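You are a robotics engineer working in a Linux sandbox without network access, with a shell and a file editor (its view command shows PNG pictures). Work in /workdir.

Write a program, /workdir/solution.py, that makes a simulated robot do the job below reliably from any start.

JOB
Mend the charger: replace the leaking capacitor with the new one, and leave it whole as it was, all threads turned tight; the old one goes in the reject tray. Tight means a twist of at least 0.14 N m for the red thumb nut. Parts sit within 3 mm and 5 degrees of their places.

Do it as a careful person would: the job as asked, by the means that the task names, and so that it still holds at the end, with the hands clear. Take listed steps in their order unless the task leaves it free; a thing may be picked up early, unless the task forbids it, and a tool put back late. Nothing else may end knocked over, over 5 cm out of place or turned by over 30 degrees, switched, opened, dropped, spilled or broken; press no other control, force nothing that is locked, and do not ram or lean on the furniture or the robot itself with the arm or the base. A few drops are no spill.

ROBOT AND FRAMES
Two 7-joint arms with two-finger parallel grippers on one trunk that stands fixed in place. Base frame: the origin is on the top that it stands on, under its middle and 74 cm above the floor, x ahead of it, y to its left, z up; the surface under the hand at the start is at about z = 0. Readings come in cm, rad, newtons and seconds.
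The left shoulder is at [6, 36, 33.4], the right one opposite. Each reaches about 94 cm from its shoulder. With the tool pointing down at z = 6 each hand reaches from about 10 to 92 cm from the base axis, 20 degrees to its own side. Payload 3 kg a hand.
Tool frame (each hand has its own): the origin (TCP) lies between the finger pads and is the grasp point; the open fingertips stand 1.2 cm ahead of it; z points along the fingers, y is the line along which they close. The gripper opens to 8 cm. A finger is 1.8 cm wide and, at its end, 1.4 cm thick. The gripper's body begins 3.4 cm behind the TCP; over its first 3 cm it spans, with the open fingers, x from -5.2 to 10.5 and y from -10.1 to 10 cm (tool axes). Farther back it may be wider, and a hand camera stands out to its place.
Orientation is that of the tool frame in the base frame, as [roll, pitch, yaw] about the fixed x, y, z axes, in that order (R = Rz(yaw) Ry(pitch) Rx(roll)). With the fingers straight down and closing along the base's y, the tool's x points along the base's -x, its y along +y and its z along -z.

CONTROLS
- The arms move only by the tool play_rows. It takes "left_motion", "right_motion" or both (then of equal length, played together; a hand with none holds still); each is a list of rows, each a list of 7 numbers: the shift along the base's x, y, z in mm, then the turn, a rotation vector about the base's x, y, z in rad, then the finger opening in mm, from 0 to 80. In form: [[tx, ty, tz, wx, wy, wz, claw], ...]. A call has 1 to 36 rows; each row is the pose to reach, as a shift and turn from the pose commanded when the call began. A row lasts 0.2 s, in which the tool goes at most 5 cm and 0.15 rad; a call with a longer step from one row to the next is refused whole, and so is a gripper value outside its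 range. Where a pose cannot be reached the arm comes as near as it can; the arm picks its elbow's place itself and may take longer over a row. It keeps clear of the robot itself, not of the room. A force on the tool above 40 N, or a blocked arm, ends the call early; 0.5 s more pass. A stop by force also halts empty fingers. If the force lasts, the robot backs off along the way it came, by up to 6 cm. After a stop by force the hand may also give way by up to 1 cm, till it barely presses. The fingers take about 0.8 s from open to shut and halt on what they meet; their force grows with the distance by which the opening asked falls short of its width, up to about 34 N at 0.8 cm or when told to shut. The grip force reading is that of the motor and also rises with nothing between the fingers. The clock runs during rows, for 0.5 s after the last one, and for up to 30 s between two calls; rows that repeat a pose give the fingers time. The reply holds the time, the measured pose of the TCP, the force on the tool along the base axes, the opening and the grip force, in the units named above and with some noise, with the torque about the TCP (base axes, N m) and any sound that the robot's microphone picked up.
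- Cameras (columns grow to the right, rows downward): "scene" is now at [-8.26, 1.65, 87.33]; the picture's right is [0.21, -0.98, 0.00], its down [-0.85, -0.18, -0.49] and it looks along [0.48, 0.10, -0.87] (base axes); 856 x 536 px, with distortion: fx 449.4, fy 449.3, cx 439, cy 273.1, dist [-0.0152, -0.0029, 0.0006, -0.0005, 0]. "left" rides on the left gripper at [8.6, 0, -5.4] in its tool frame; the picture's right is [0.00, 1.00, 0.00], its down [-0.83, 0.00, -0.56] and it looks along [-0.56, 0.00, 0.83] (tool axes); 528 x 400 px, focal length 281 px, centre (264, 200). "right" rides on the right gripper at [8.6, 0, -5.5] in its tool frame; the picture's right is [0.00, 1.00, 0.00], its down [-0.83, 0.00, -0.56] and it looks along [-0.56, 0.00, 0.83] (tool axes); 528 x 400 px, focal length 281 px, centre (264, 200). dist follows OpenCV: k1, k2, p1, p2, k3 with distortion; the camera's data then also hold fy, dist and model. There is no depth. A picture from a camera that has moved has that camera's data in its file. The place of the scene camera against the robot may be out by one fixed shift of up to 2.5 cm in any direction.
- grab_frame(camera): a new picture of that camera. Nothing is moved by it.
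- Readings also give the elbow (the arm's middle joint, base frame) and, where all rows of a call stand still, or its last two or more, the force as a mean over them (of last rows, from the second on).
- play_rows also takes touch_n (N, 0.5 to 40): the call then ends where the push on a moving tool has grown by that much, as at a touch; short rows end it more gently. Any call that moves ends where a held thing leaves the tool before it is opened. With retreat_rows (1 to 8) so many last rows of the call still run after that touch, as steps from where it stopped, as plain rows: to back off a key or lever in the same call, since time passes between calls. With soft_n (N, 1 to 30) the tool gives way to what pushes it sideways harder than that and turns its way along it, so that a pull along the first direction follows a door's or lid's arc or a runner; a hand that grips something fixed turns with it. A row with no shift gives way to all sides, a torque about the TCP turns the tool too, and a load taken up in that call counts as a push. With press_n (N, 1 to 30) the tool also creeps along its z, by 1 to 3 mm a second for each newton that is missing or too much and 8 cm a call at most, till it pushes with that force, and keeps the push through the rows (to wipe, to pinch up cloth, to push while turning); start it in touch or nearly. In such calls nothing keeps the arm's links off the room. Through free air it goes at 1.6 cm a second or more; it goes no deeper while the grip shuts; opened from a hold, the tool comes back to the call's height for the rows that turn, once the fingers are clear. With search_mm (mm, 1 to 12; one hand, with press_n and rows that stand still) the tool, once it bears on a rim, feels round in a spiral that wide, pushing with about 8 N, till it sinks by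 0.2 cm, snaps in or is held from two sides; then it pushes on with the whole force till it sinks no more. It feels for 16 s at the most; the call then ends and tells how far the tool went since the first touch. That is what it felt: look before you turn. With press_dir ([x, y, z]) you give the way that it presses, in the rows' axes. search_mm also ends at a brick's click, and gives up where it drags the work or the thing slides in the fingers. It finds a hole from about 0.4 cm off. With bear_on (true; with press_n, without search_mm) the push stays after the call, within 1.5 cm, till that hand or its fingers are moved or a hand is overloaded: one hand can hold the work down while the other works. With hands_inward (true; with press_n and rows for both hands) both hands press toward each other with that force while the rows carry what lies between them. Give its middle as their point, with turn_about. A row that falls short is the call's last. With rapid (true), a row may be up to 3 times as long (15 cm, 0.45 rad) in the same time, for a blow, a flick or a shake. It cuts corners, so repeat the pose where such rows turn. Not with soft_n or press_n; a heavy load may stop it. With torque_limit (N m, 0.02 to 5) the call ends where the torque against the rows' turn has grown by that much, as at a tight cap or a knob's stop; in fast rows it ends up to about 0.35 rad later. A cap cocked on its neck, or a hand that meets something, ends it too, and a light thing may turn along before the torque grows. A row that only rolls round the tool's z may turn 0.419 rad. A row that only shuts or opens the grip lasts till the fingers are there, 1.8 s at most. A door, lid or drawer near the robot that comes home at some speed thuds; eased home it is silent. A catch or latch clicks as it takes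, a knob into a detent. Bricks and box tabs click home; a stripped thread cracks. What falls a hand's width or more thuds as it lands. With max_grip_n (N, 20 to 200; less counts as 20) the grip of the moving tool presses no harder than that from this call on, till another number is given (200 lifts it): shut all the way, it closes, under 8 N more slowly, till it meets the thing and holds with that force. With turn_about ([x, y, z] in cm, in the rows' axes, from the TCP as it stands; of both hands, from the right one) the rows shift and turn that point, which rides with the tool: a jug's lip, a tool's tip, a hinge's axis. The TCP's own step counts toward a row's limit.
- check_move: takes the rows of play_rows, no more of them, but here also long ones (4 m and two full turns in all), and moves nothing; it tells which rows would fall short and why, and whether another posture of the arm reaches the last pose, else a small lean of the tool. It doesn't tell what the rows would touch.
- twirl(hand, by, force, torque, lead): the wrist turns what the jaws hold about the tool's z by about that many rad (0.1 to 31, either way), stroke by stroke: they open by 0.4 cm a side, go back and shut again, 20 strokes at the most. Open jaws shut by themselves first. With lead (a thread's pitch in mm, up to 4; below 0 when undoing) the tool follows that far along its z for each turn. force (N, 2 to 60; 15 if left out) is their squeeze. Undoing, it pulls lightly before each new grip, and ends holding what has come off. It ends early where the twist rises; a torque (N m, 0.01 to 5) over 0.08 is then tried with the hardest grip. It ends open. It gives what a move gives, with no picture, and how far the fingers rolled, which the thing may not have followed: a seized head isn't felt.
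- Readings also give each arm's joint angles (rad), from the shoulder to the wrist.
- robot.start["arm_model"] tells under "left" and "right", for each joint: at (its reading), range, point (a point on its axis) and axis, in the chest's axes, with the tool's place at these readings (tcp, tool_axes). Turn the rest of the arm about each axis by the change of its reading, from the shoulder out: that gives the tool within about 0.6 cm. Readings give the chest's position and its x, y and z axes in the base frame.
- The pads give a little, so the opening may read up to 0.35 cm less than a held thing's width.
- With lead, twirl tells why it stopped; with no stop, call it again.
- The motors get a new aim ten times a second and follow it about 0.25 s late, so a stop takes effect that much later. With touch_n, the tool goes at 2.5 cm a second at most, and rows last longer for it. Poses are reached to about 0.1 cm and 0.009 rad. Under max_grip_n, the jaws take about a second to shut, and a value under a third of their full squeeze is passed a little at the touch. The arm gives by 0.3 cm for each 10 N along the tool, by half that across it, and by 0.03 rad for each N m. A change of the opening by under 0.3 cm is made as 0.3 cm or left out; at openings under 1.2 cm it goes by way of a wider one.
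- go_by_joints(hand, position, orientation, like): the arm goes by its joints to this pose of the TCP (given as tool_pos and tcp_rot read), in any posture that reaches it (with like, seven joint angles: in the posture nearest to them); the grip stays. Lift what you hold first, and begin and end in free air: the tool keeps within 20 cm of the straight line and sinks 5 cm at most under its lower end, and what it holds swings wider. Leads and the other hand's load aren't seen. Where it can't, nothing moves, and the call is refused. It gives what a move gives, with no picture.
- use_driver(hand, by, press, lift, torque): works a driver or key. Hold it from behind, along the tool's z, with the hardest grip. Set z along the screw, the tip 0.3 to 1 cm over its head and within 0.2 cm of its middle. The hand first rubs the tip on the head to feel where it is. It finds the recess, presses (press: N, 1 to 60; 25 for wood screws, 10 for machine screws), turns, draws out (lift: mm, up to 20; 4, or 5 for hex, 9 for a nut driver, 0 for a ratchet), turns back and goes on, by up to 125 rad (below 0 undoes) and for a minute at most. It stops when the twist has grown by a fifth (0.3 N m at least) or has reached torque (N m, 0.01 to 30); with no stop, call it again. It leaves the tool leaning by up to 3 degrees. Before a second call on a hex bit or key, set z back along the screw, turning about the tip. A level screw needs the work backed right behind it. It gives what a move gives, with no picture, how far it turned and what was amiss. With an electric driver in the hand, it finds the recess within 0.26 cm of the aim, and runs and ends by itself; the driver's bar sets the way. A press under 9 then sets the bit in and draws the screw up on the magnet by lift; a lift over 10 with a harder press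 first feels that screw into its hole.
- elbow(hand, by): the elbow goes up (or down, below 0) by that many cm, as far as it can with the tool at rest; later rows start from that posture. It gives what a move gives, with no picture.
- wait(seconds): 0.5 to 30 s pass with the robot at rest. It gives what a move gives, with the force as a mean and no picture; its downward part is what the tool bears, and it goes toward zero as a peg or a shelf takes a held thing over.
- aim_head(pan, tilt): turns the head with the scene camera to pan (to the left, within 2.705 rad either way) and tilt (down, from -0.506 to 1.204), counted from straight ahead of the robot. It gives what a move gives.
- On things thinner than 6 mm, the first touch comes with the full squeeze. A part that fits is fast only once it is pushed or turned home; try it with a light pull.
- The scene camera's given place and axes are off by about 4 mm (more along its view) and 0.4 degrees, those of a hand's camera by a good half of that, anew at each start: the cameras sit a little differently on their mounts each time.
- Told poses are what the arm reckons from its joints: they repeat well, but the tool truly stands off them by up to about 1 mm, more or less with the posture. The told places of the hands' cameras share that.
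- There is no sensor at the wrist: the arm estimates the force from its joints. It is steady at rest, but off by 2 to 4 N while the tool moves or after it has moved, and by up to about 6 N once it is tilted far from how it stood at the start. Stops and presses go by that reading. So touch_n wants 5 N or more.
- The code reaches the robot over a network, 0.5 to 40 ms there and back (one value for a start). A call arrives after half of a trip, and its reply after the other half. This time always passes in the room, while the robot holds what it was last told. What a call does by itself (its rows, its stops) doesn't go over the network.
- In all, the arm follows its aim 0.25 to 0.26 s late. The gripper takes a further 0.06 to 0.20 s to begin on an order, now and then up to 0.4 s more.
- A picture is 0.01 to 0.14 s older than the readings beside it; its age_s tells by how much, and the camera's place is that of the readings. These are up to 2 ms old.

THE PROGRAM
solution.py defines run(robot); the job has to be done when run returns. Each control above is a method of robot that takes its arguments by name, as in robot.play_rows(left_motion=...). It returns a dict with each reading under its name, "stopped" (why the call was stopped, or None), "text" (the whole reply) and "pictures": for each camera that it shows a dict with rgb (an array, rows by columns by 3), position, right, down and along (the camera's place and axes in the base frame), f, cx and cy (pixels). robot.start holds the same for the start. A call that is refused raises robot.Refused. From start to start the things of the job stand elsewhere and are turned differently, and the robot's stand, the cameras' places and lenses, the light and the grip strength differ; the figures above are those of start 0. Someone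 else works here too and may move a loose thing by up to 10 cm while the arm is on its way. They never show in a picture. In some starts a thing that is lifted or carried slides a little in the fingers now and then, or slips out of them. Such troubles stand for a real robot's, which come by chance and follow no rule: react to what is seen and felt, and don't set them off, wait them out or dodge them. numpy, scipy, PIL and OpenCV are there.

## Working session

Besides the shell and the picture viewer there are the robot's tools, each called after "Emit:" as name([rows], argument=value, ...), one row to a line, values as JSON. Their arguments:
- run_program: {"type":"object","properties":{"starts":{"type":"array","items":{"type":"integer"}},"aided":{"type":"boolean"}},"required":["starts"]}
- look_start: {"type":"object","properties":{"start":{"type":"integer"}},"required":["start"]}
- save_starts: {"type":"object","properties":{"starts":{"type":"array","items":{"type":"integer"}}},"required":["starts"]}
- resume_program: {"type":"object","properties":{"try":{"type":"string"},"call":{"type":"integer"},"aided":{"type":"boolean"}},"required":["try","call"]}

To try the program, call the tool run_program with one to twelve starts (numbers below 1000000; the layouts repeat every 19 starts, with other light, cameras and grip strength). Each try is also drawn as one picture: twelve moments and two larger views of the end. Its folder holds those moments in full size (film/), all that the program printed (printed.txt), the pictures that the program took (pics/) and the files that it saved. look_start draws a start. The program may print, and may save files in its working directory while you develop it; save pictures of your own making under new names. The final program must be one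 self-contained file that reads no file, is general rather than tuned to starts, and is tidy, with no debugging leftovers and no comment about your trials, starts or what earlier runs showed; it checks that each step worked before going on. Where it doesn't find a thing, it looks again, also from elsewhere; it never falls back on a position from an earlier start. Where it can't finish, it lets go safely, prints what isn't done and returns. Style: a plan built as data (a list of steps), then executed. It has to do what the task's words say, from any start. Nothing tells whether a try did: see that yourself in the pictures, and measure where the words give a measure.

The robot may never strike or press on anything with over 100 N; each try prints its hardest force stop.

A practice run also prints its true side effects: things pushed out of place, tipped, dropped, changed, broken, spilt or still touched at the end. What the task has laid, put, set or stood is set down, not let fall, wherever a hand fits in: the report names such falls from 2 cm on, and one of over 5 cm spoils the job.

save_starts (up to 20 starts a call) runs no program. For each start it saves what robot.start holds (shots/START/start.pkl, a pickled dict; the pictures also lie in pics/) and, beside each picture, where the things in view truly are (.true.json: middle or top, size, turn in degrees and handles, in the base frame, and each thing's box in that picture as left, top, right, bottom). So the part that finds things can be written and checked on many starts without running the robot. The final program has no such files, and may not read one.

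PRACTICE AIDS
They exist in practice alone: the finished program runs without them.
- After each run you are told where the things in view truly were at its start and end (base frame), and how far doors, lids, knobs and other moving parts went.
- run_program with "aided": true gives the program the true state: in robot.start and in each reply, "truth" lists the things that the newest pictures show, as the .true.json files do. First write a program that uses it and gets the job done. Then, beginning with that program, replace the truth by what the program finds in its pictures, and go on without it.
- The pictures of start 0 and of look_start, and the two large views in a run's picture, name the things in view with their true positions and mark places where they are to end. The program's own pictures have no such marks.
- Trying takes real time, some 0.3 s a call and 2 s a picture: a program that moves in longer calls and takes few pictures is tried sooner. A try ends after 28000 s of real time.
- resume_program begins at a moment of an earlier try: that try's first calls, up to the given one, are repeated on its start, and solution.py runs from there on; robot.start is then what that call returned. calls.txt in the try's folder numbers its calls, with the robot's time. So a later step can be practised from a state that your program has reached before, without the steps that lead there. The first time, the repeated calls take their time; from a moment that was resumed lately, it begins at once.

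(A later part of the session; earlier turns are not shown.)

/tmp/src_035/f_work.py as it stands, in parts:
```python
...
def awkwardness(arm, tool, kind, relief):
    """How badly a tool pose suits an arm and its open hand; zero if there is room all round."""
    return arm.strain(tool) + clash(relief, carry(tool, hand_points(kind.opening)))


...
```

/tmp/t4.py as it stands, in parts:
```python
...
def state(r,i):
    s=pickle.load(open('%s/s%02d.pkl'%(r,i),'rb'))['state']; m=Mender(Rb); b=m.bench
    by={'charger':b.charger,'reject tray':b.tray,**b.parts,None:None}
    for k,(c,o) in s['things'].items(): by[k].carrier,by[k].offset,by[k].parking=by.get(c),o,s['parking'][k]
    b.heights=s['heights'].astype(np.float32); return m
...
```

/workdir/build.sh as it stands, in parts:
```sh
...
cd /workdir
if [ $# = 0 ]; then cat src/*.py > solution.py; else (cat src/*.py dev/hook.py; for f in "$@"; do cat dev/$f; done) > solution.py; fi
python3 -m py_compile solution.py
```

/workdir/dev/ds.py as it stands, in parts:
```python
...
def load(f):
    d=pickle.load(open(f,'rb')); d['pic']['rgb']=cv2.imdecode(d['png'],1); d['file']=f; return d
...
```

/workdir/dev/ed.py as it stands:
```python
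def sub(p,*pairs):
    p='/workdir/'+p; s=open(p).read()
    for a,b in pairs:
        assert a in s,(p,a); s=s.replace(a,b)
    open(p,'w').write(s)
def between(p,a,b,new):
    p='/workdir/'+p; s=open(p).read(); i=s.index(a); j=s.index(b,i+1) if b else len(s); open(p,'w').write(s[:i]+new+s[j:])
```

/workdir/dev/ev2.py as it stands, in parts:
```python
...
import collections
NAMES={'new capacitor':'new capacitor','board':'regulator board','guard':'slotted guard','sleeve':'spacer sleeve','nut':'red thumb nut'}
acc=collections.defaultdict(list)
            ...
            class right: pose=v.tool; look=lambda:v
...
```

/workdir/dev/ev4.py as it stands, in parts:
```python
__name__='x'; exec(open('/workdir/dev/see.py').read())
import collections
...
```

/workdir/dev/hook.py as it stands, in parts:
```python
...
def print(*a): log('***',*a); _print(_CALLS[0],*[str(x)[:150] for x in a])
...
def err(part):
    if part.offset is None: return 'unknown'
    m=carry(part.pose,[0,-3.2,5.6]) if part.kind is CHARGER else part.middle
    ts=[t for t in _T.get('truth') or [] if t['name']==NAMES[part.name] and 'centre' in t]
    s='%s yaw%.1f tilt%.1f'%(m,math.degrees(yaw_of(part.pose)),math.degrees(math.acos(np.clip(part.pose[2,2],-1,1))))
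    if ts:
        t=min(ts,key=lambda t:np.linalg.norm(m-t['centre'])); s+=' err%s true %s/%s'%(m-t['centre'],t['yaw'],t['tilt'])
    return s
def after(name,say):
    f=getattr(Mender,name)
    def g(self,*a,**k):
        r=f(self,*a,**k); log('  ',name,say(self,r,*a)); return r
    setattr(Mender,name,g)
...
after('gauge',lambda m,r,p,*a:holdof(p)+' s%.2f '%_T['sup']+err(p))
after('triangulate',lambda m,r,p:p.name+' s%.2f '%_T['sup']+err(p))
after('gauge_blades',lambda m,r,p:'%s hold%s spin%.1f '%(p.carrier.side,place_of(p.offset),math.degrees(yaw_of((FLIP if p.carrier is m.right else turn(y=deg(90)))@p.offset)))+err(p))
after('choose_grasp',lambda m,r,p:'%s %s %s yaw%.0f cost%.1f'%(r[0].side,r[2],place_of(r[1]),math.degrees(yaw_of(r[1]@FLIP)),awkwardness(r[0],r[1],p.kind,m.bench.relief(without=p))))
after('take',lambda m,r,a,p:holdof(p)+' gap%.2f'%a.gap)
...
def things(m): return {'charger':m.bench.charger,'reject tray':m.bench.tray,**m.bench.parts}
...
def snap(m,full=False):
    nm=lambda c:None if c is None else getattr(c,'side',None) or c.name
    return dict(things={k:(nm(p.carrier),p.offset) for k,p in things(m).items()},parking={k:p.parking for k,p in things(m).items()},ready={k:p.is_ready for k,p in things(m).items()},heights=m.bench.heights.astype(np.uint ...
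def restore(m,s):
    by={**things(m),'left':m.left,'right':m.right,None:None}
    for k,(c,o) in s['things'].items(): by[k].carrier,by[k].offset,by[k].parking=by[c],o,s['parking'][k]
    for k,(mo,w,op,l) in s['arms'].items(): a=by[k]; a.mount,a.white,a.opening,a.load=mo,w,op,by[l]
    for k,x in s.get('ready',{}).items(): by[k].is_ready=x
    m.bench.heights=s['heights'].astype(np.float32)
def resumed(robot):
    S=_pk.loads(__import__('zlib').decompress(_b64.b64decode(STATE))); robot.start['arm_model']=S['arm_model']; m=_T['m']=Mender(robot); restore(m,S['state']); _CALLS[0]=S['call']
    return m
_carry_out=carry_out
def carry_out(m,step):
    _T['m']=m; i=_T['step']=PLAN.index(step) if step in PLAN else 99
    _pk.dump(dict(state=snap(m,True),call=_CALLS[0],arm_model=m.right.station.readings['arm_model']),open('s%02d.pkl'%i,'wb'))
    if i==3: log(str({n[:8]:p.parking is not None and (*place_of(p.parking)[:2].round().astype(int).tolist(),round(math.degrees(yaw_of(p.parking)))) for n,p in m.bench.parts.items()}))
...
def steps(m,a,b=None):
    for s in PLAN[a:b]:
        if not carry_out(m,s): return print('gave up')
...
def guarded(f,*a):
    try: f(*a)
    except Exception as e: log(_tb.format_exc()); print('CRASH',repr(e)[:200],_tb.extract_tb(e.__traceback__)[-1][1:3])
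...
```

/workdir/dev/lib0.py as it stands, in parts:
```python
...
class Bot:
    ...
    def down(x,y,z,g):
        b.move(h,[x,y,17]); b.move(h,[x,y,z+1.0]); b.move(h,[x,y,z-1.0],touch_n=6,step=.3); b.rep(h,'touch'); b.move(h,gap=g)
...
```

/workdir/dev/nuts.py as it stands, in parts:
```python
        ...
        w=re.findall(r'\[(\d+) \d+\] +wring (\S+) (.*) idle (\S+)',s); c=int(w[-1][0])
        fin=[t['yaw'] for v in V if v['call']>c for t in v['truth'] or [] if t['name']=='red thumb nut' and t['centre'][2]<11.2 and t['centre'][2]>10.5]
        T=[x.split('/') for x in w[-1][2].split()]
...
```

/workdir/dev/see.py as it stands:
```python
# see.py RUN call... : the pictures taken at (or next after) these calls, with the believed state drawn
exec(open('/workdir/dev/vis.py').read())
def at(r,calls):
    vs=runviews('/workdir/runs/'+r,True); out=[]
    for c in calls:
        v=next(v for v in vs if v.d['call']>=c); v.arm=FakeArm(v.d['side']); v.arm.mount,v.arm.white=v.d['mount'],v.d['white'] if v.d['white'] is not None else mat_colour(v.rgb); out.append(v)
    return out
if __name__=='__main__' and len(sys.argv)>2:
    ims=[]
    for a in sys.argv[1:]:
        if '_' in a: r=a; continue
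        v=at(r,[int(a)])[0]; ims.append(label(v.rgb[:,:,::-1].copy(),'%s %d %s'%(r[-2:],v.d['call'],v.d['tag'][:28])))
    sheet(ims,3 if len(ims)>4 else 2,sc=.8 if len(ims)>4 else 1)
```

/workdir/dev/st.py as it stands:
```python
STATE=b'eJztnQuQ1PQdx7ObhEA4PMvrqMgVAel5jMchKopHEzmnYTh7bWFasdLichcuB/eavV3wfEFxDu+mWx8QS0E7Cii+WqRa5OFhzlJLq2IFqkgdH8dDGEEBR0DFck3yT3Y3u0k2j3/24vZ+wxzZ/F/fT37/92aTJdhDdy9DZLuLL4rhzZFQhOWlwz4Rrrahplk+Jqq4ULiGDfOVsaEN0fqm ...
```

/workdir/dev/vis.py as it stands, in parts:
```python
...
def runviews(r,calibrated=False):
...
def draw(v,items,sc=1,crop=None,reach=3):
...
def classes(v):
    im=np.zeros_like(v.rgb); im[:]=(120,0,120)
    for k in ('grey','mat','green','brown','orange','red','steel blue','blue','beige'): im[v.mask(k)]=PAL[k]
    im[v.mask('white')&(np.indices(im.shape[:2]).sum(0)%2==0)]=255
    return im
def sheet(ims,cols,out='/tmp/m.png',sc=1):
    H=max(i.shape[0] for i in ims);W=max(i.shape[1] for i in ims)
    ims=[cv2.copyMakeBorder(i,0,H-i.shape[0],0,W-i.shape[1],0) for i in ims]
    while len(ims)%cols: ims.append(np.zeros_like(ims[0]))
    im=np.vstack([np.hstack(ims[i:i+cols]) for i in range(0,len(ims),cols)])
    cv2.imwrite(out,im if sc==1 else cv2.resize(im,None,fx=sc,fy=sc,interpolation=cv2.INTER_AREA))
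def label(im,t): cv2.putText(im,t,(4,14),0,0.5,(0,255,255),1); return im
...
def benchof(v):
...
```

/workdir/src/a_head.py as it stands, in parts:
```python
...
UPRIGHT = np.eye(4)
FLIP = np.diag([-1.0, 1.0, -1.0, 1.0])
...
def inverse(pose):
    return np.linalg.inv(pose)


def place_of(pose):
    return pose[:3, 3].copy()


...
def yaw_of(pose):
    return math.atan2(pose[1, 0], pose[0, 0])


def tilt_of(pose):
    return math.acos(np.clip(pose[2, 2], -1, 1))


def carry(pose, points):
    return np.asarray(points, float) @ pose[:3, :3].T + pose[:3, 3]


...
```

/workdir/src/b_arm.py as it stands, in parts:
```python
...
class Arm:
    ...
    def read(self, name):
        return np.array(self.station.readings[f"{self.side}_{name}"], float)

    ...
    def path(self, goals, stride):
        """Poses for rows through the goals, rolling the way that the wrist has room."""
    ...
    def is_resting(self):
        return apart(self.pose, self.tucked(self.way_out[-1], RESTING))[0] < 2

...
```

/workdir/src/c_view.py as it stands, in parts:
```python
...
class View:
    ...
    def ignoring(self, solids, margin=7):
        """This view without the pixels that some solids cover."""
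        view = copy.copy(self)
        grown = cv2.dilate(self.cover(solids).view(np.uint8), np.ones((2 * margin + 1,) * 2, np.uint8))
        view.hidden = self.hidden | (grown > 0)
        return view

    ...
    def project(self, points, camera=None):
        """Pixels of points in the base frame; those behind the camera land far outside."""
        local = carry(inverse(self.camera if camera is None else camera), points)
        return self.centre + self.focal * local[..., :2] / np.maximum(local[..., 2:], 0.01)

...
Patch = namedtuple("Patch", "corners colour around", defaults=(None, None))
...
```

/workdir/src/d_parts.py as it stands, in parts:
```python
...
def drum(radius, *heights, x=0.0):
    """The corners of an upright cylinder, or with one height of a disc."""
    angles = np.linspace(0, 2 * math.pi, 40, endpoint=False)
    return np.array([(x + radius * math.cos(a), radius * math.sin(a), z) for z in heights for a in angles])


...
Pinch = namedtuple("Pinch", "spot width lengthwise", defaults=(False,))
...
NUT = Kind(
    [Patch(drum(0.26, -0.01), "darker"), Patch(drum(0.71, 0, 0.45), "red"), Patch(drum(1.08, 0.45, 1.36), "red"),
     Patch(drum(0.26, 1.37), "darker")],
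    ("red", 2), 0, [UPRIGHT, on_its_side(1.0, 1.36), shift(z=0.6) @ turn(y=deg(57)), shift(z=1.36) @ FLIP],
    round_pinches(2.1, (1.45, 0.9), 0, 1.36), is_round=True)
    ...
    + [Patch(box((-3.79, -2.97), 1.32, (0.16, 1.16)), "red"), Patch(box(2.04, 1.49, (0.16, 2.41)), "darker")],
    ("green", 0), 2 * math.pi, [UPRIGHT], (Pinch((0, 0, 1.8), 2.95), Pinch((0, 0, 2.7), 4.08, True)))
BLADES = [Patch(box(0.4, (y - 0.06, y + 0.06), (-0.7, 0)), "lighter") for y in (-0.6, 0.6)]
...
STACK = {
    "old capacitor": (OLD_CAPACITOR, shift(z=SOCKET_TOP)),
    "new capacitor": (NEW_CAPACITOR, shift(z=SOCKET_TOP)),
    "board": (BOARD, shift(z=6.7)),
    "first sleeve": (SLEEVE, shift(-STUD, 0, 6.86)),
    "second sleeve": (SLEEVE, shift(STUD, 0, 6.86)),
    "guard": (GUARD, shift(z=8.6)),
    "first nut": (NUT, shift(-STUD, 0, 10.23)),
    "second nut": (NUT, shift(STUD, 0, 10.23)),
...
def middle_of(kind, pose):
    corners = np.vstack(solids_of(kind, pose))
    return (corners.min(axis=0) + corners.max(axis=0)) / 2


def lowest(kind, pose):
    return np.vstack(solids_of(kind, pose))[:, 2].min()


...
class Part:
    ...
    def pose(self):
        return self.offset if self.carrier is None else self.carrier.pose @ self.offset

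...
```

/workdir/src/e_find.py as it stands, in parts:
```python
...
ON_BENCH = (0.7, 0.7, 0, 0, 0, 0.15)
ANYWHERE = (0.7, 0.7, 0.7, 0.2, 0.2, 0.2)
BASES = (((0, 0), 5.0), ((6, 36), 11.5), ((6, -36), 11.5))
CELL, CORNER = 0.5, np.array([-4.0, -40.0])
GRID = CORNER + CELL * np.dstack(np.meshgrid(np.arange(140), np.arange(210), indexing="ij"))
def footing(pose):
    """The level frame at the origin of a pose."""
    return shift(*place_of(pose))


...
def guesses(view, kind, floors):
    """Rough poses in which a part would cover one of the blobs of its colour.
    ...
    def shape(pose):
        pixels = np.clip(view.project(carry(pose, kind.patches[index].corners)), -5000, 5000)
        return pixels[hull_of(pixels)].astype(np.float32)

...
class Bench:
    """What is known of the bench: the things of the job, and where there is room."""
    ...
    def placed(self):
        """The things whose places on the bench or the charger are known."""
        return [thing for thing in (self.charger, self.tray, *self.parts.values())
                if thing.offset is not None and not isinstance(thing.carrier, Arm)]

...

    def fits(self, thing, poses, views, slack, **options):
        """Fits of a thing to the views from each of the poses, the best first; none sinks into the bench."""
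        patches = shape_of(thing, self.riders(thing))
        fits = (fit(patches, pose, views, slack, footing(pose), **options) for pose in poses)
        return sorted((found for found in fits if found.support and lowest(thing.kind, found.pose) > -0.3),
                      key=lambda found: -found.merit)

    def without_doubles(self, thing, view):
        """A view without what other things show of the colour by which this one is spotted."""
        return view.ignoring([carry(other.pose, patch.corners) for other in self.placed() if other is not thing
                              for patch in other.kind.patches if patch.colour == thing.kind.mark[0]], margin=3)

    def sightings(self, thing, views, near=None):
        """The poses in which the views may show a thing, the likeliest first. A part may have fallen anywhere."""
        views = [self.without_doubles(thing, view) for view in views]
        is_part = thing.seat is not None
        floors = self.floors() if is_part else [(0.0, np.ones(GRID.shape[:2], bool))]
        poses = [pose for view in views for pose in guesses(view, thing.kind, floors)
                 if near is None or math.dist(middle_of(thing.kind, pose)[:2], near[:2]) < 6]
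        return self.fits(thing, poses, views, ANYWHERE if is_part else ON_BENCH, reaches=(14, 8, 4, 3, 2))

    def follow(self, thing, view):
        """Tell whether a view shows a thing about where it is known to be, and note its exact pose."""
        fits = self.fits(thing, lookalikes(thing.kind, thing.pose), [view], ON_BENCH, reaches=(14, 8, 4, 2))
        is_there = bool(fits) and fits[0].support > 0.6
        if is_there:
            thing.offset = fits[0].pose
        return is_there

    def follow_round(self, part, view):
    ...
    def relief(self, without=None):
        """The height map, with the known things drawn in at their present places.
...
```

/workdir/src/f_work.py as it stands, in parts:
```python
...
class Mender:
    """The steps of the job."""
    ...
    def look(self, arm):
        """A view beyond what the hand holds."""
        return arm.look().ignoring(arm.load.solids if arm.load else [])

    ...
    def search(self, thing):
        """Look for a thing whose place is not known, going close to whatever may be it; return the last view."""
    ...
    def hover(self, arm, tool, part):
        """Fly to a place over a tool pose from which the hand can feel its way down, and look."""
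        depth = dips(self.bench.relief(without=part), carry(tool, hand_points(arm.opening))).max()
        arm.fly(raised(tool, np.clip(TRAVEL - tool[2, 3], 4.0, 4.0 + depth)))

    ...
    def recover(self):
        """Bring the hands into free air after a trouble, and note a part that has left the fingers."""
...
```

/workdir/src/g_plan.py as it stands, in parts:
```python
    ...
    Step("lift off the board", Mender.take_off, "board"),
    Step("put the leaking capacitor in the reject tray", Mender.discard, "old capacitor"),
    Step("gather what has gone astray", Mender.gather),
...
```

```bash
cd /workdir; python3 - <<'E'
import sys; sys.path.insert(0,'dev')
from ed import *
between('src/e_find.py','    def sightings(','    def follow(','''    def sightings(self, thing, views, near=None):
        """The fits of a thing wherever the views may show it, the likeliest first.

        A part that has been lost may lie on top of other things, or, less likely, lean against them.
        """
        views = [self.without_doubles(thing, view) for view in views]
        fallen = thing.seat is not None and thing.last_seen is not None
        floors = self.floors() if fallen else [(0.0, np.ones(GRID.shape[:2], bool))]
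        poses = [pose for view in views for pose in guesses(view, thing.kind, floors)
                 if near is None or math.dist(middle_of(thing.kind, pose)[:2], near[:2]) < 6]
        fits = self.fits(thing, poses, views, ON_BENCH)
        if fallen:
            leaning = self.fits(thing, [found.pose for found in fits[:6]], views, ANYWHERE)
            fits += [found._replace(merit=0.8 * found.merit) for found in leaning]
        return sorted(fits, key=lambda found: -found.merit)

''')
sub('src/e_find.py',('def fits(self, thing, poses, views, slack, **options):','def fits(self, thing, poses, views, slack, reaches=(14, 8, 4, 2)):'),('footing(pose), **options)','footing(pose), reaches=reaches)'),(', [view], ON_BENCH, reaches=(14, 8, 4, 2))',', [view], ON_BENCH)'))
sub('src/f_work.py',("feel its way down, and look.","feel its way down."))
sub('src/d_parts.py',("Pinch((0, 0, 2.7), 4.08","Pinch((0, 0, 2.8), 4.08"))
sub('dev/hook.py',
("after('triangulate',lambda m,r,p:p.name+' s%.2f '%_T['sup']+err(p))","after('examine',lambda m,r,p,spot:'%s at %s %s '%(p.name,spot.round(),_T.get('sight'))+err(p))\n_sight=Bench.sightings\ndef _ds(self,t,vs,near=None):\n    t0=_time.process_time(); r=_sight(self,t,vs,near); _T['sight']=' '.join('s%.2f/m%.0f/t%.0f/z%.1f'%(f.support,f.merit,math.degrees(tilt_of(f.pose)),lowest(t.kind,f.pose)) for f in r[:3])+' n%d %.0fs'%(len(r),_time.process_time()-t0); return r\nBench.sightings=_ds"),
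("after('choose_grasp',lambda m,r,p:'%s %s %s yaw%.0f cost%.1f'%(r[0].side,r[2],place_of(r[1]),math.degrees(yaw_of(r[1]@FLIP)),awkwardness(r[0],r[1],p.kind,m.bench.relief(without=p))))",
 "def tooltxt(t): return '%s yaw%.0f lean%.0f'%(place_of(t).round(1),math.degrees(yaw_of(t@FLIP)),math.degrees(math.asin(-(t@FLIP)[2,0])))\nafter('choose_grasp',lambda m,r,p,d:'%s %s w%.1f %s awk%.1f'%(r.arm.side,r.use,r.width,tooltxt(r.tool),awkwardness(r.arm,r.tool,r.width,m.bench.relief(without=p))))\nafter('choose_place',lambda m,r,p,pose,rest:'%s tilt%.0f rest%.0f'%(tooltxt(r@pose@inverse(p.offset)),math.degrees(tilt_of(pose)),math.degrees(tilt_of(rest))))\nafter('place_in_tray',lambda m,r,p:tooltxt(r@inverse(p.offset)))\nafter('set_down',lambda m,r,p:'%s s%.2f '%(p.name,_T['sup'])+err(p))"),
("ready={k:p.is_ready for k,p in things(m).items()},","last={k:p.last_seen for k,p in things(m).items()},"),
("    for k,x in s.get('ready',{}).items(): by[k].is_ready=x\n","    for k,x in s.get('last',{}).items(): by[k].last_seen=x\n"))
between('dev/hook.py','def resumed(robot):','_carry_out=carry_out','''def resumed(robot):
    S=min(_pk.loads(__import__('zlib').decompress(_b64.b64decode(STATE))),key=lambda S:abs(S['t']-robot.start['t'])); robot.start['arm_model']=S['arm_model']; m=_T['m']=Mender(robot); restore(m,S['state']); _CALLS[0]=S['call']
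    for a in(m.left,m.right):
        if a.load is None or S['lost']: a.opening,a.load=min(a.gap,8),None
    if S['lost']: p=m.bench.parts[S['lost']]; p.carrier,p.offset,p.last_seen=None,None,(m.right.pose if not m.right.is_resting() else m.left.pose)@FLIP
    return m,S
''')
open('dev/state.py','w').write('''# state.py RUN:CALL:STEP[:LAST[:lost part]] ... -> dev/st.py with the states embedded (state of the last picture up to that call, or of the step's start)
import sys,pickle,base64,zlib,glob,re
out=[]
for a in sys.argv[1:]:
    r,call,step,last,lost=(a.split(':')+['',''])[:5]; r='/workdir/runs/'+r; call=int(call)
    S=max((s for s in(pickle.load(open(f,'rb')) for f in sorted(glob.glob(r+'/s[0-9]*.pkl'))) if s['call']<=call),key=lambda s:s['call'])
    for f in sorted(glob.glob(r+'/v*.pkl')):
        d=pickle.load(open(f,'rb'))
        if S['call']<d['call']<=call: S['state']={**d['state'],'heights':S['state']['heights']}
    t=[l for l in open(r+'/calls.txt') if re.match(r'\\s*%d\\b'%call,l)][0]; print(a,t.strip()[:100])
    S.update(call=call,step=int(step),last=int(last) if last else None,lost=lost.replace('_',' '),t=float(re.search(r'([0-9.]+) ?s',t).group(1))); out.append(S)
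open('/workdir/dev/st.py','w').write('STATE=%r\\n'%base64.b64encode(zlib.compress(pickle.dumps(out))))
''')
open('dev/res.py','w').write('''
def _res(robot):
    m,S=resumed(robot); m.recover(); steps(m,S['step'],S['last'] and S['last']+1)
def run(robot): guarded(_res,robot)
''')
E
sed -n 1,4p runs/035_start21/calls.txt; sed -n 428,432p runs/035_start21/calls.txt | cut -c1-200; bash dev/lg.sh 035_start31 370 410 150
```

```text
1 1.6 s play_rows
2 2.3 s go_by_joints
3 4.8 s go_by_joints
4 7.3 s go_by_joints
428 1044.9 s play_rows
429 1046.2 s play_rows
430 1048.1 s play_rows
431 1048.2 s check_move
432 1049.1 s play_rows
372 play_rows z10.31 F [-0.8, 0.0, 0.8] gap 5.44 TOUCH 
372 slide_home guard left -0.03 F[-0.8 0. 0.8]
374 STEP 15 turn the second thumb nut tight j [ 0.7 0.5 0.4 -0.2]
377 find second nut [ 27.93 -11.94 0.68] yaw90.2 err[-0.07 0.06 -0.02] true 133.0/0
378 choose_grasp right True [ 27.93 -11.94 1.45] yaw90 cost0.0
381 *** the second nut is not where it was.
388 find second nut [ 20.1 -12.68 0.69] yaw8.2 err[-0.1 0.02 -0.01] true 104.0/0
389 elbow z18.08 F [1.5, 0.3, -1.2] gap 3.45 right hand OOR: row 1 
395 choose_grasp left False [ 20.1 -12.68 1.45] yaw-22 cost0.0
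398 confirm second nut d[0.12 0.16 0. ] dyaw-1.5 s1.00
403 take hold[-0.03 0. 1.41] rot[-0.1 0.1 0. ] gap2.08
408 *** the second nut was not seen in the fingers.
```

```bash
cd /workdir; cat > dev/sg.py <<'E'
# sg.py RUN part from to : sightings of a lost part in the saved views, against the truth
__name__='x'; exec(open('/workdir/dev/see.py').read())
import time
NAMES={'old capacitor':'leaking capacitor','board':'regulator board','guard':'slotted guard','first sleeve':'spacer sleeve','second sleeve':'spacer sleeve','first nut':'red thumb nut','second nut':'red thumb nut'}
r,name,a,z=sys.argv[1],sys.argv[2].replace('_',' '),int(sys.argv[3]),int(sys.argv[4])
S=max((s for s in(pickle.load(open(f,'rb')) for f in sorted(glob.glob('runs/'+r+'/s[0-9]*.pkl'))) if s['call']<=a),key=lambda s:s['call'])
vs=[v for v in runviews('runs/'+r,True) if a<=v.d['call']<=z]; prev=None; ims=[]
for v in vs:
    b=benchof(v); b.heights=S['state']['heights'].astype(np.float32); p=b.th[name]; p.carrier=p.offset=None; p.last_seen=UPRIGHT
    others=[o.middle for o in b.placed() if o.kind is p.kind]
    ts=[t for t in v.d['truth'] or [] if t['name']==NAMES.get(name,name) and 'centre' in t and all(math.dist(t['centre'],o)>1 for o in others)]
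    show=lambda fs:' | '.join('s%.2f m%.0f t%.0f %s'%(f.support,f.merit,math.degrees(tilt_of(f.pose)),middle_of(p.kind,f.pose).round(1)) for f in fs[:3])
    t0=time.time(); fs=b.sightings(p,[v])
    print(v.d['call'],v.d['side'][0],[(t['centre'],t['tilt']) for t in ts][:1],show(fs),'n%d %.1fs'%(len(fs),time.time()-t0))
    if ts and prev is not None and prev.arm is v.arm:
        f2=b.sightings(p,[prev,v],near=np.array(ts[0]['centre'])); print('     pair',show(f2)); fs=f2 or fs
    if ts:
        c=v.project(np.array(ts[0]['centre'])); im=draw(v,[(p.kind.patches,fs[0].pose)] if fs else [],sc=3); cl=cv2.resize(classes(v),None,fx=3,fy=3,interpolation=0)
        ims.append(label(np.vstack([cv2.getRectSubPix(i,(200,180),tuple((3*c).tolist())) for i in(im,cl)]),str(v.d['call'])))
    prev=v
sheet(ims[:16],8)
E
python3 dev/sg.py 035_start21 first_nut 430 560
```

```text
433 r [([36.4, -17.9, 1.0], 90)] s0.74 m19 t90 [ 36.4 -17.8   1. ] | s0.81 m17 t91 [ 36.4 -17.8   1. ] | s0.47 m9 t180 [ 36.8 -17.7   0.7] n12 0.5s
436 r [([36.4, -17.9, 1.0], 90)] s0.71 m18 t90 [ 36.5 -17.8   1. ] | s0.60 m16 t57 [ 36.6 -17.8   1.1] | s0.68 m13 t91 [ 36.5 -17.8   1. ] n12 0.4s
     pair s0.79 m41 t90 [ 36.4 -17.8   1. ] | s0.72 m36 t90 [ 36.4 -17.8   1. ] | s0.80 m34 t91 [ 36.4 -17.8   0.9]
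439 r [([36.4, -17.9, 1.0], 90)] s0.80 m19 t90 [ 36.4 -17.8   1. ] | s0.63 m13 t57 [ 36.7 -17.8   1.1] | s0.71 m13 t89 [ 36.4 -17.8   1. ] n20 0.8s
     pair s0.74 m36 t90 [ 36.4 -17.8   1. ] | s0.70 m33 t90 [ 36.4 -17.8   1. ] | s0.60 m28 t57 [ 36.6 -17.8   1.1]
442 r [([36.4, -17.9, 1.0], 90)] s0.91 m15 t90 [ 36.4 -17.7   1. ] | s0.88 m15 t57 [ 36.5 -17.7   1.1] | s0.91 m12 t90 [ 36.4 -17.7   1. ] n12 0.4s
     pair s0.81 m32 t90 [ 36.4 -17.8   1. ] | s0.79 m32 t90 [ 36.4 -17.8   1. ] | s0.79 m25 t89 [ 36.4 -17.8   0.9]
445 r [([36.4, -17.9, 1.0], 90)]  n0 0.0s
     pair s0.91 m15 t90 [ 36.4 -17.7   1. ] | s0.88 m15 t57 [ 36.5 -17.7   1.1] | s0.91 m12 t90 [ 36.4 -17.7   1. ]
449 r [([36.4, -17.9, 1.0], 90)]  n0 0.0s
     pair 
457 r [([36.4, -17.9, 1.0], 90)]  n0 0.0s
     pair 
460 r [([36.4, -17.9, 1.0], 90)]  n0 0.0s
     pair 
463 r [([36.4, -17.9, 1.0], 90)] s0.88 m13 t91 [ 36.5 -17.8   1. ] | s0.73 m12 t90 [ 36.5 -17.8   1. ] | s0.65 m8 t89 [ 36.5 -17.7   1. ] n12 0.5s
     pair s0.88 m13 t91 [ 36.5 -17.8   1. ] | s0.73 m12 t90 [ 36.5 -17.8   1. ] | s0.65 m8 t89 [ 36.5 -17.7   1. ]
468 r [([36.4, -17.9, 1.0], 90)]  n0 0.0s
     pair s0.88 m13 t91 [ 36.5 -17.8   1. ] | s0.73 m12 t90 [ 36.5 -17.8   1. ] | s0.65 m8 t89 [ 36.5 -17.7   1. ]
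471 r [([36.4, -17.9, 1.0], 90)]  n0 0.0s
     pair 
475 r [([36.4, -17.9, 1.0], 90)]  n0 0.0s
     pair 
478 r [([36.4, -17.9, 1.0], 90)]  n0 0.0s
     pair 
481 r [([36.4, -17.9, 1.0], 90)] s0.87 m24 t90 [ 36.4 -17.8   1. ] | s0.84 m18 t90 [ 36.4 -17.8   1.1] | s0.47 m9 t180 [ 36.8 -17.7   0.7] n12 0.5s
     pair s0.87 m24 t90 [ 36.4 -17.8   1. ] | s0.84 m18 t90 [ 36.4 -17.8   1.1] | s0.47 m9 t180 [ 36.8 -17.7   0.7]
484 r [([36.4, -17.9, 1.0], 90)] s0.55 m14 t57 [ 36.6 -17.8   1.1] | s0.55 m11 t58 [ 36.6 -17.8   1.1] | s0.53 m11 t180 [ 36.6 -17.8   0.7] n12 0.5s
     pair s0.75 m38 t90 [ 36.5 -17.8   1. ] | s0.66 m31 t90 [ 36.4 -17.8   1. ] | s0.75 m30 t90 [ 36.4 -17.8   1. ]
487 r [([36.4, -17.9, 1.0], 90)] s0.69 m15 t90 [ 36.4 -17.8   1. ] | s0.74 m14 t89 [ 36.5 -17.8   0.9] | s0.63 m13 t57 [ 36.7 -17.8   1.1] n16 0.6s
     pair s0.64 m29 t90 [ 36.5 -17.8   1. ] | s0.60 m28 t57 [ 36.7 -17.8   1.1] | s0.63 m28 t90 [ 36.5 -17.8   1. ]
490 r [([36.4, -17.9, 1.0], 90)] s0.91 m15 t90 [ 36.4 -17.7   1. ] | s0.88 m15 t57 [ 36.5 -17.7   1.1] | s1.00 m14 t90 [ 36.4 -17.8   1. ] n12 0.5s
     pair s0.78 m30 t90 [ 36.4 -17.8   1. ] | s0.74 m29 t90 [ 36.4 -17.8   1. ] | s0.79 m25 t89 [ 36.4 -17.8   1. ]
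493 r [([36.4, -17.9, 1.0], 90)]  n0 0.0s
     pair s0.91 m15 t90 [ 36.4 -17.7   1. ] | s0.88 m15 t57 [ 36.5 -17.7   1.1] | s1.00 m14 t90 [ 36.4 -17.8   1. ]
497 r [([36.4, -17.9, 1.0], 90)]  n0 0.0s
     pair 
507 r [([36.4, -17.9, 1.0], 90)]  n0 0.0s
     pair 
510 r [([36.4, -17.9, 1.0], 90)]  n0 0.0s
     pair 
513 r [([36.4, -17.9, 1.0], 90)] s0.74 m18 t90 [ 36.4 -17.8   1. ] | s0.84 m18 t91 [ 36.4 -17.8   1.1] | s0.47 m9 t180 [ 36.8 -17.7   0.7] n12 0.5s
     pair s0.74 m18 t90 [ 36.4 -17.8   1. ] | s0.84 m18 t91 [ 36.4 -17.8   1.1] | s0.47 m9 t180 [ 36.8 -17.7   0.7]
516 r [([36.4, -17.9, 1.0], 90)] s0.57 m15 t57 [ 36.6 -17.8   1.1] | s0.61 m14 t90 [ 36.5 -17.8   1. ] | s0.57 m12 t58 [ 36.6 -17.8   1.1] n12 0.5s
     pair s0.75 m38 t90 [ 36.5 -17.8   1. ] | s0.76 m31 t91 [ 36.4 -17.8   1. ] | s0.76 m31 t91 [ 36.4 -17.8   0.9]
519 r [([36.4, -17.9, 1.0], 90)] s0.63 m13 t90 [ 36.5 -17.7   1. ] | s0.60 m12 t57 [ 36.7 -17.8   1.1] | s0.66 m11 t89 [ 36.4 -17.8   1. ] n14 0.6s
     pair s0.63 m32 t57 [ 36.6 -17.8   1.1] | s0.62 m30 t57 [ 36.6 -17.8   1.1] | s0.64 m29 t90 [ 36.5 -17.8   1. ]
522 r [([36.4, -17.9, 1.0], 90)] s0.91 m15 t90 [ 36.4 -17.7   1. ] | s0.88 m15 t57 [ 36.5 -17.7   1.1] | s0.91 m12 t90 [ 36.4 -17.7   1. ] n12 0.5s
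     pair s0.83 m34 t90 [ 36.4 -17.8   1. ] | s0.74 m29 t90 [ 36.4 -17.7   1. ] | s0.68 m25 t57 [ 36.5 -17.8   1.1]
525 r [([36.4, -17.9, 1.0], 90)]  n0 0.0s
     pair s0.91 m15 t90 [ 36.4 -17.7   1. ] | s0.88 m15 t57 [ 36.5 -17.7   1.1] | s0.91 m12 t90 [ 36.4 -17.7   1. ]
529 r [([36.4, -17.9, 1.0], 90)]  n0 0.0s
     pair 
537 r [([36.4, -17.9, 1.0], 90)]  n0 0.0s
     pair 
540 r [([36.4, -17.9, 1.0], 90)]  n0 0.0s
     pair 
543 r [([36.4, -17.9, 1.0], 90)]  n0 0.0s
     pair 
546 r [([36.4, -17.9, 1.0], 90)]  n0 0.0s
     pair 
549 r [([36.4, -17.9, 1.0], 90)] s0.85 m19 t90 [ 36.4 -17.8   1.1] | s0.74 m18 t90 [ 36.4 -17.8   1. ] | s0.50 m10 t180 [ 36.8 -17.6   0.7] n12 0.5s
     pair s0.85 m19 t90 [ 36.4 -17.8   1.1] | s0.74 m18 t90 [ 36.4 -17.8   1. ] | s0.50 m10 t180 [ 36.8 -17.6   0.7]
552 r [([36.4, -17.9, 1.0], 90)] s0.57 m15 t57 [ 36.6 -17.8   1.1] | s0.60 m13 t57 [ 36.6 -17.8   1.1] | s0.58 m12 t90 [ 36.5 -17.8   1. ] n12 0.4s
     pair s0.70 m34 t90 [ 36.4 -17.8   1. ] | s0.66 m31 t90 [ 36.4 -17.8   1. ] | s0.72 m29 t90 [ 36.4 -17.8   0.9]
555 r [([36.4, -17.9, 1.0], 90)] s0.69 m15 t90 [ 36.5 -17.7   1. ] | s0.69 m15 t57 [ 36.7 -17.8   1.1] | s0.77 m15 t89 [ 36.5 -17.8   1. ] n14 0.6s
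     pair s0.62 m30 t57 [ 36.6 -17.8   1.1] | s0.66 m30 t90 [ 36.5 -17.8   1. ] | s0.64 m29 t90 [ 36.4 -17.8   1. ]
558 r [([36.4, -17.9, 1.0], 90)] s0.91 m15 t90 [ 36.4 -17.7   1. ] | s0.88 m15 t57 [ 36.5 -17.7   1.1] | s1.00 m14 t89 [ 36.4 -17.8   1. ] n12 0.5s
     pair s0.86 m36 t90 [ 36.4 -17.7   1. ] | s0.83 m34 t90 [ 36.4 -17.7   1. ] | s0.83 m27 t88 [ 36.4 -17.8   1. ]
```

View /tmp/m.png

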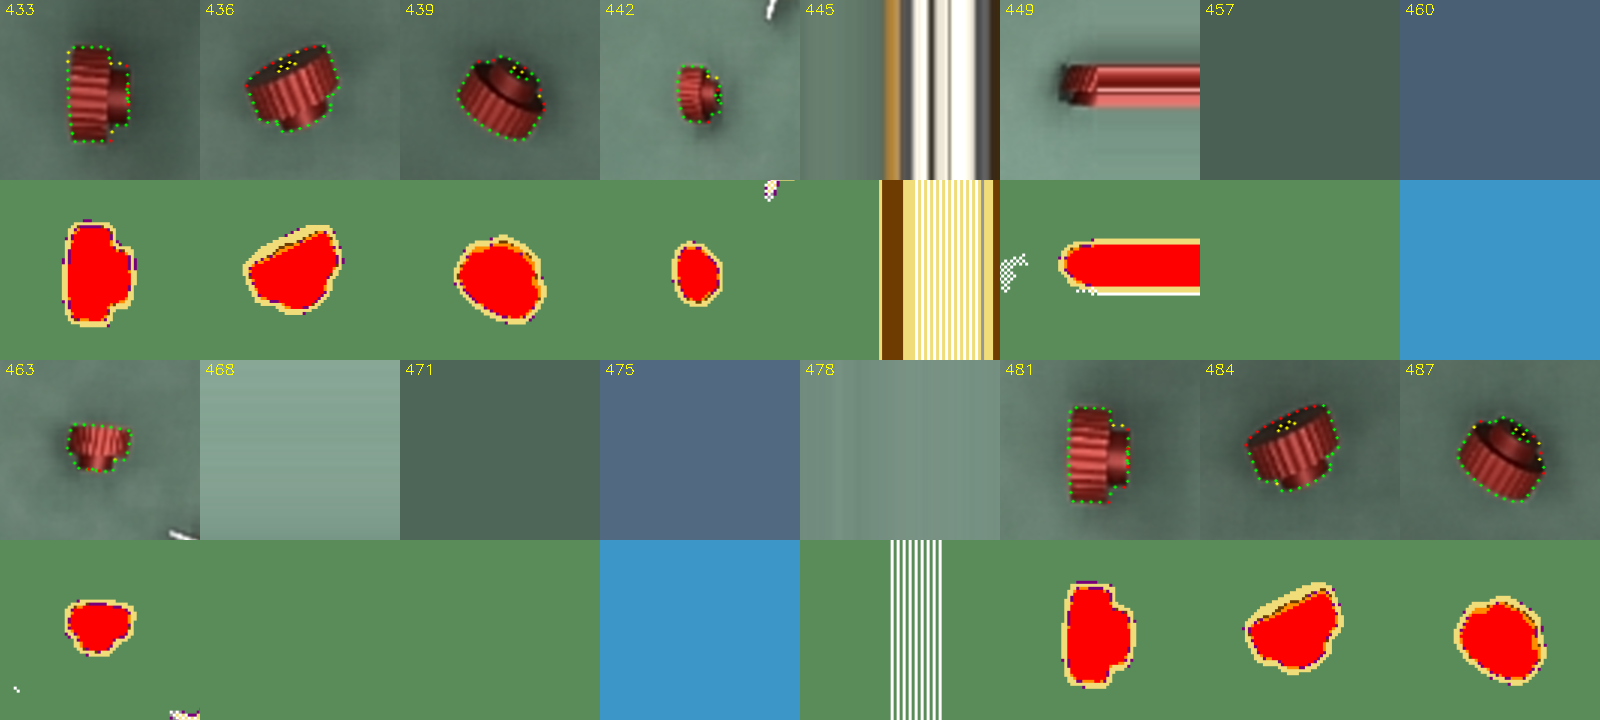

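```bash
cd /workdir; sed -i "s/'s%.2f m%.0f t%.0f %s'%(f.support,f.merit,math.degrees(tilt_of(f.pose)),middle_of(p.kind,f.pose).round(1)) for f in fs\[:3\]/'s%.2f m%.0f t%.0f h%.0f %s'%(f.support,f.merit,math.degrees(tilt_of(f.pose)),math.degrees(heading_of(p.kind,f.pose)),middle_of(p.kind,f.pose).round(1) if f is fs[0] else '') for f in fs[:4]/" dev/sg.py; python3 dev/sg.py 035_start21 first_nut 480 487 | grep pair;  python3 dev/sg.py 035_start21 first_nut 513 519 | grep pair; python3 dev/sg.py 035_start34 second_nut 88 100; cp /tmp/m.png /tmp/a.png; python3 dev/sg.py 035_start47 old_capacitor 211 226; python3 -c "
import cv2,numpy as np
a,b=cv2.imread('/tmp/a.png'),cv2.imread('/tmp/m.png'); cv2.imwrite('/tmp/m.png',np.hstack([a[:,:800],b[:,:800]]))"
```

```text
     pair s0.75 m38 t90 h-6 [ 36.5 -17.8   1. ] | s0.66 m31 t90 h-1  | s0.75 m30 t90 h-5  | s0.72 m29 t90 h-5 
     pair s0.64 m29 t90 h-8 [ 36.5 -17.8   1. ] | s0.60 m28 t57 h-8  | s0.63 m28 t90 h-8  | s0.57 m26 t57 h-3 
     pair s0.75 m38 t90 h-5 [ 36.5 -17.8   1. ] | s0.76 m31 t91 h-4  | s0.76 m31 t91 h-4  | s0.64 m29 t90 h-1 
     pair s0.63 m32 t57 h-7 [ 36.6 -17.8   1.1] | s0.62 m30 t57 h-5  | s0.64 m29 t90 h-9  | s0.62 m27 t90 h-7 
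90 r [([40.2, -12.4, 0.7], 0)] s0.95 m26 t0 h0 [ 40.1 -12.5   0.7] | s0.62 m16 t57 h-180  | s0.67 m15 t180 h-180  | s0.66 m14 t90 h88  n12 0.5s
93 r [([40.2, -12.4, 0.7], 0)] s0.88 m25 t180 h-165 [ 40.1 -12.4   0.7] | s0.85 m25 t0 h-0  | s1.00 m24 t173 h-165  | s0.90 m21 t1 h-1  n12 0.5s
     pair s0.94 m54 t0 h0 [ 40.1 -12.6   0.7] | s0.92 m53 t0 h1  | s0.84 m45 t180 h-180  | s0.84 m45 t180 h-165 
96 r [([40.2, -12.4, 0.7], 0)] s0.81 m27 t57 h7 [ 40.  -12.6   1.1] | s0.88 m25 t180 h-150  | s0.85 m25 t0 h23  | s1.00 m25 t6 h23  n18 0.7s
     pair s0.89 m52 t0 h0 [ 40.1 -12.6   0.7] | s0.89 m52 t0 h23  | s0.88 m50 t180 h-165  | s0.88 m50 t180 h-150 
99 r [([40.2, -12.4, 0.7], 0)] s0.88 m25 t180 h-157 [ 40.1 -12.5   0.7] | s0.85 m25 t0 h15  | s1.00 m24 t173 h-157  | s1.00 m24 t6 h15  n12 0.5s
     pair s0.87 m50 t0 h23 [ 40.1 -12.6   0.7] | s0.85 m50 t0 h15  | s1.00 m48 t7 h21  | s1.00 m48 t7 h14 
213 r [([34.2, 21.6, 3.1], 90)] s0.37 m4 t0 h23 [37.3 29.8  2. ] | s0.37 m4 t180 h-157  | s0.39 m4 t179 h-157  | s0.34 m4 t0 h23  n14 0.4s
216 r [([34.2, 21.6, 3.1], 90)] s0.65 m24 t90 h90 [39.8 25.9  1.5] | s0.62 m22 t90 h-90  | s0.65 m20 t91 h-89  | s0.60 m17 t89 h91  n34 0.8s
     pair s0.35 m6 t5 h27 [33.7 19.6  8.4] | s0.32 m4 t174 h-152  | s0.32 m4 t4 h36  | s0.26 m0 t84 h-143 
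219 r [([34.2, 21.6, 3.1], 90)] s0.54 m8 t90 h-102 [ 33.3 -14.8   1.5] | s0.34 m7 t89 h90  | s0.52 m6 t88 h-103  | s0.52 m6 t90 h76  n28 0.7s
     pair s0.31 m5 t170 h-143 [35.  21.4  2.4] | s0.28 m3 t6 h37  | s0.27 m2 t176 h-142  | s0.26 m1 t3 h38 
```

View /tmp/m.png

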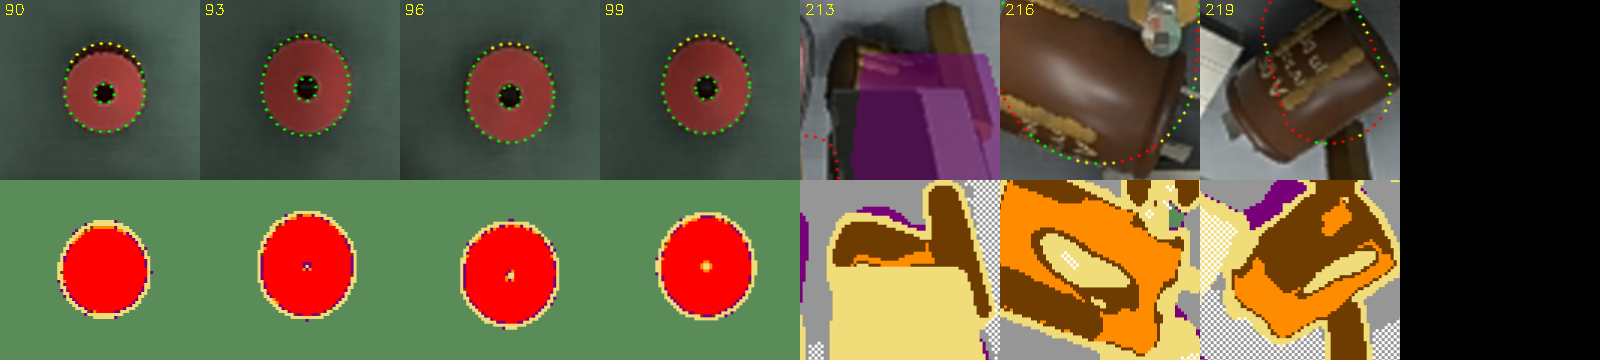

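```bash
cd /workdir; python3 - <<'E'
import sys; sys.path.insert(0,'dev')
from ed import *
between('src/e_find.py','    def without_doubles(','    def sightings(','''    def without_doubles(self, thing, view):
        """A view without what other things show of the colour by which this one is spotted."""
        colours = LOOK_ALIKE.get(thing.kind.mark[0], thing.kind.mark[:1])
        return view.ignoring([carry(other.pose, patch.corners) for other in self.placed() if other is not thing
                              for patch in other.kind.patches if patch.colour in colours], margin=3)

''')
sub('src/e_find.py',('CELL, CORNER =','LOOK_ALIKE = {"brown": ("orange", None)}    # the tray, and the charger\'s brass and coil\nCELL, CORNER ='))
sub('src/d_parts.py',('''    [Patch(drum(0.26, -0.01), "darker"), Patch(drum(0.71, 0, 0.45), "red"), Patch(drum(1.08, 0.45, 1.36), "red"),
     Patch(drum(0.26, 1.37), "darker")],
    ("red", 2),''','''    [Patch(drum(0.26, -0.02), "darker"), Patch(drum(0.7, -0.01), "any"), Patch(drum(0.71, 0, 0.45), "red"),
     Patch(drum(1.08, 0.45, 1.36), "red"), Patch(drum(0.26, 1.37), "darker")],
    ("red", 3),'''))
E
python3 dev/sg.py 035_start21 first_nut 480 487 | grep pair;  python3 dev/sg.py 035_start21 first_nut 513 519 | grep pair; python3 dev/sg.py 035_start34 second_nut 88 100 | grep pair; python3 dev/sg.py 035_start47 old_capacitor 211 275
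```

```text
     pair s0.79 m48 t90 h-6 [ 36.4 -17.8   1. ] | s0.72 m42 t90 h-2  | s0.79 m39 t90 h-5  | s0.79 m39 t90 h-5 
     pair s0.68 m37 t90 h-9 [ 36.5 -17.8   1. ] | s0.67 m36 t90 h-9  | s0.68 m29 t88 h-6  | s0.68 m29 t88 h-6 
     pair s0.79 m48 t90 h-5 [ 36.4 -17.8   1. ] | s0.74 m44 t90 h-2  | s0.79 m39 t91 h-4  | s0.79 m39 t90 h-4 
     pair s0.70 m39 t90 h-6 [ 36.4 -17.8   1. ] | s0.61 m31 t90 h-10  | s0.62 m30 t57 h-7  | s0.62 m30 t57 h-5 
     pair s0.94 m54 t0 h0 [ 40.1 -12.6   0.7] | s0.92 m53 t0 h1  | s0.78 m40 t49 h-5  | s0.88 m38 t1 h-1 
     pair s0.89 m52 t0 h0 [ 40.1 -12.6   0.7] | s0.89 m52 t0 h23  | s1.00 m48 t8 h2  | s1.00 m48 t7 h22 
     pair s0.87 m50 t0 h23 [ 40.1 -12.6   0.7] | s0.85 m50 t0 h15  | s1.00 m48 t7 h21  | s1.00 m48 t7 h14 
213 r [([34.2, 21.6, 3.1], 90)]  n0 0.0s
216 r [([34.2, 21.6, 3.1], 90)] s0.83 m36 t90 h-19 [34.6 21.6  3. ] | s0.79 m34 t90 h160  | s0.84 m30 t88 h161  | s0.83 m29 t90 h-20  n18 0.4s
     pair s0.78 m46 t90 h-19 [34.6 21.6  3. ] | s0.76 m44 t90 h160  | s0.79 m37 t92 h-19  | s0.78 m36 t88 h161 
219 r [([34.2, 21.6, 3.1], 90)] s0.88 m26 t90 h-20 [34.5 21.4  3. ] | s0.84 m25 t90 h160  | s0.86 m20 t83 h-16  | s0.83 m20 t89 h-20  n18 0.4s
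     pair s0.75 m53 t90 h161 [34.6 21.6  3. ] | s0.87 m52 t92 h160  | s0.86 m52 t88 h-20  | s0.73 m51 t90 h161 
227 l [([34.2, 21.6, 3.1], 90)] s0.53 m13 t90 h-108 [35.1 20.7  3.1] | s0.47 m10 t91 h73  | s0.52 m10 t173 h-170  | s0.42 m10 t90 h-103  n14 0.4s
235 r [([34.2, 21.6, 3.1], 90)] s0.83 m41 t90 h159 [34.6 21.5  3. ] | s0.82 m40 t90 h-21  | s0.85 m34 t89 h-20  | s0.83 m33 t91 h160  n14 0.4s
238 r [([34.2, 21.6, 3.1], 90)] s0.85 m30 t87 h-21 [34.7 21.5  3.2] | s0.82 m28 t93 h159  | s0.64 m24 t90 h159  | s0.64 m24 t90 h-21  n14 0.4s
     pair s0.80 m73 t90 h159 [34.6 21.5  3. ] | s0.79 m71 t90 h-21  | s0.79 m71 t90 h-21  | s0.78 m70 t90 h159 
241 r [([34.2, 21.6, 3.1], 90)] s0.81 m38 t90 h-22 [34.6 21.5  3. ] | s0.79 m37 t90 h158  | s0.87 m34 t90 h159  | s0.75 m28 t89 h-20  n14 0.3s
     pair s0.78 m68 t90 h159 [34.6 21.5  3. ] | s0.78 m68 t90 h-21  | s0.89 m67 t89 h160  | s0.89 m67 t90 h-20 
244 r [([34.2, 21.6, 3.1], 90)] s0.81 m28 t93 h159 [34.7 21.5  3.1] | s0.81 m28 t88 h-21  | s0.67 m26 t90 h159  | s0.67 m26 t90 h-21  n14 0.4s
     pair s0.79 m70 t90 h159 [34.6 21.5  3. ] | s0.91 m69 t91 h-21  | s0.78 m69 t90 h159  | s0.78 m69 t90 h-21 
248 r [([34.2, 21.6, 3.1], 90)] s0.59 m19 t85 h163 [34.6 21.4  3.3] | s0.58 m19 t96 h-17  | s0.49 m17 t90 h-17  | s0.42 m13 t90 h-20  n14 0.4s
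     pair s0.68 m46 t88 h-21 [34.7 21.4  3.2] | s0.65 m42 t91 h158  | s0.64 m42 t85 h163  | s0.55 m41 t90 h163 
265 r [([23.1, -7.5, 1.5], 90)] s0.97 m47 t90 h171 [22.8 -7.4  1.5] | s0.97 m47 t90 h-9  | s1.00 m40 t89 h171  | s0.97 m38 t91 h-9  n8 0.2s
     pair s0.97 m47 t90 h171 [22.8 -7.4  1.5] | s0.97 m47 t90 h-9  | s1.00 m40 t89 h171  | s0.97 m38 t91 h-9 
274 l [([23.1, -7.5, 1.5], 90)] s0.58 m26 t88 h-8 [22.9 -7.7  1.7] | s0.58 m25 t91 h172  | s0.49 m23 t90 h172  | s0.48 m22 t90 h-8  n6 0.3s
```

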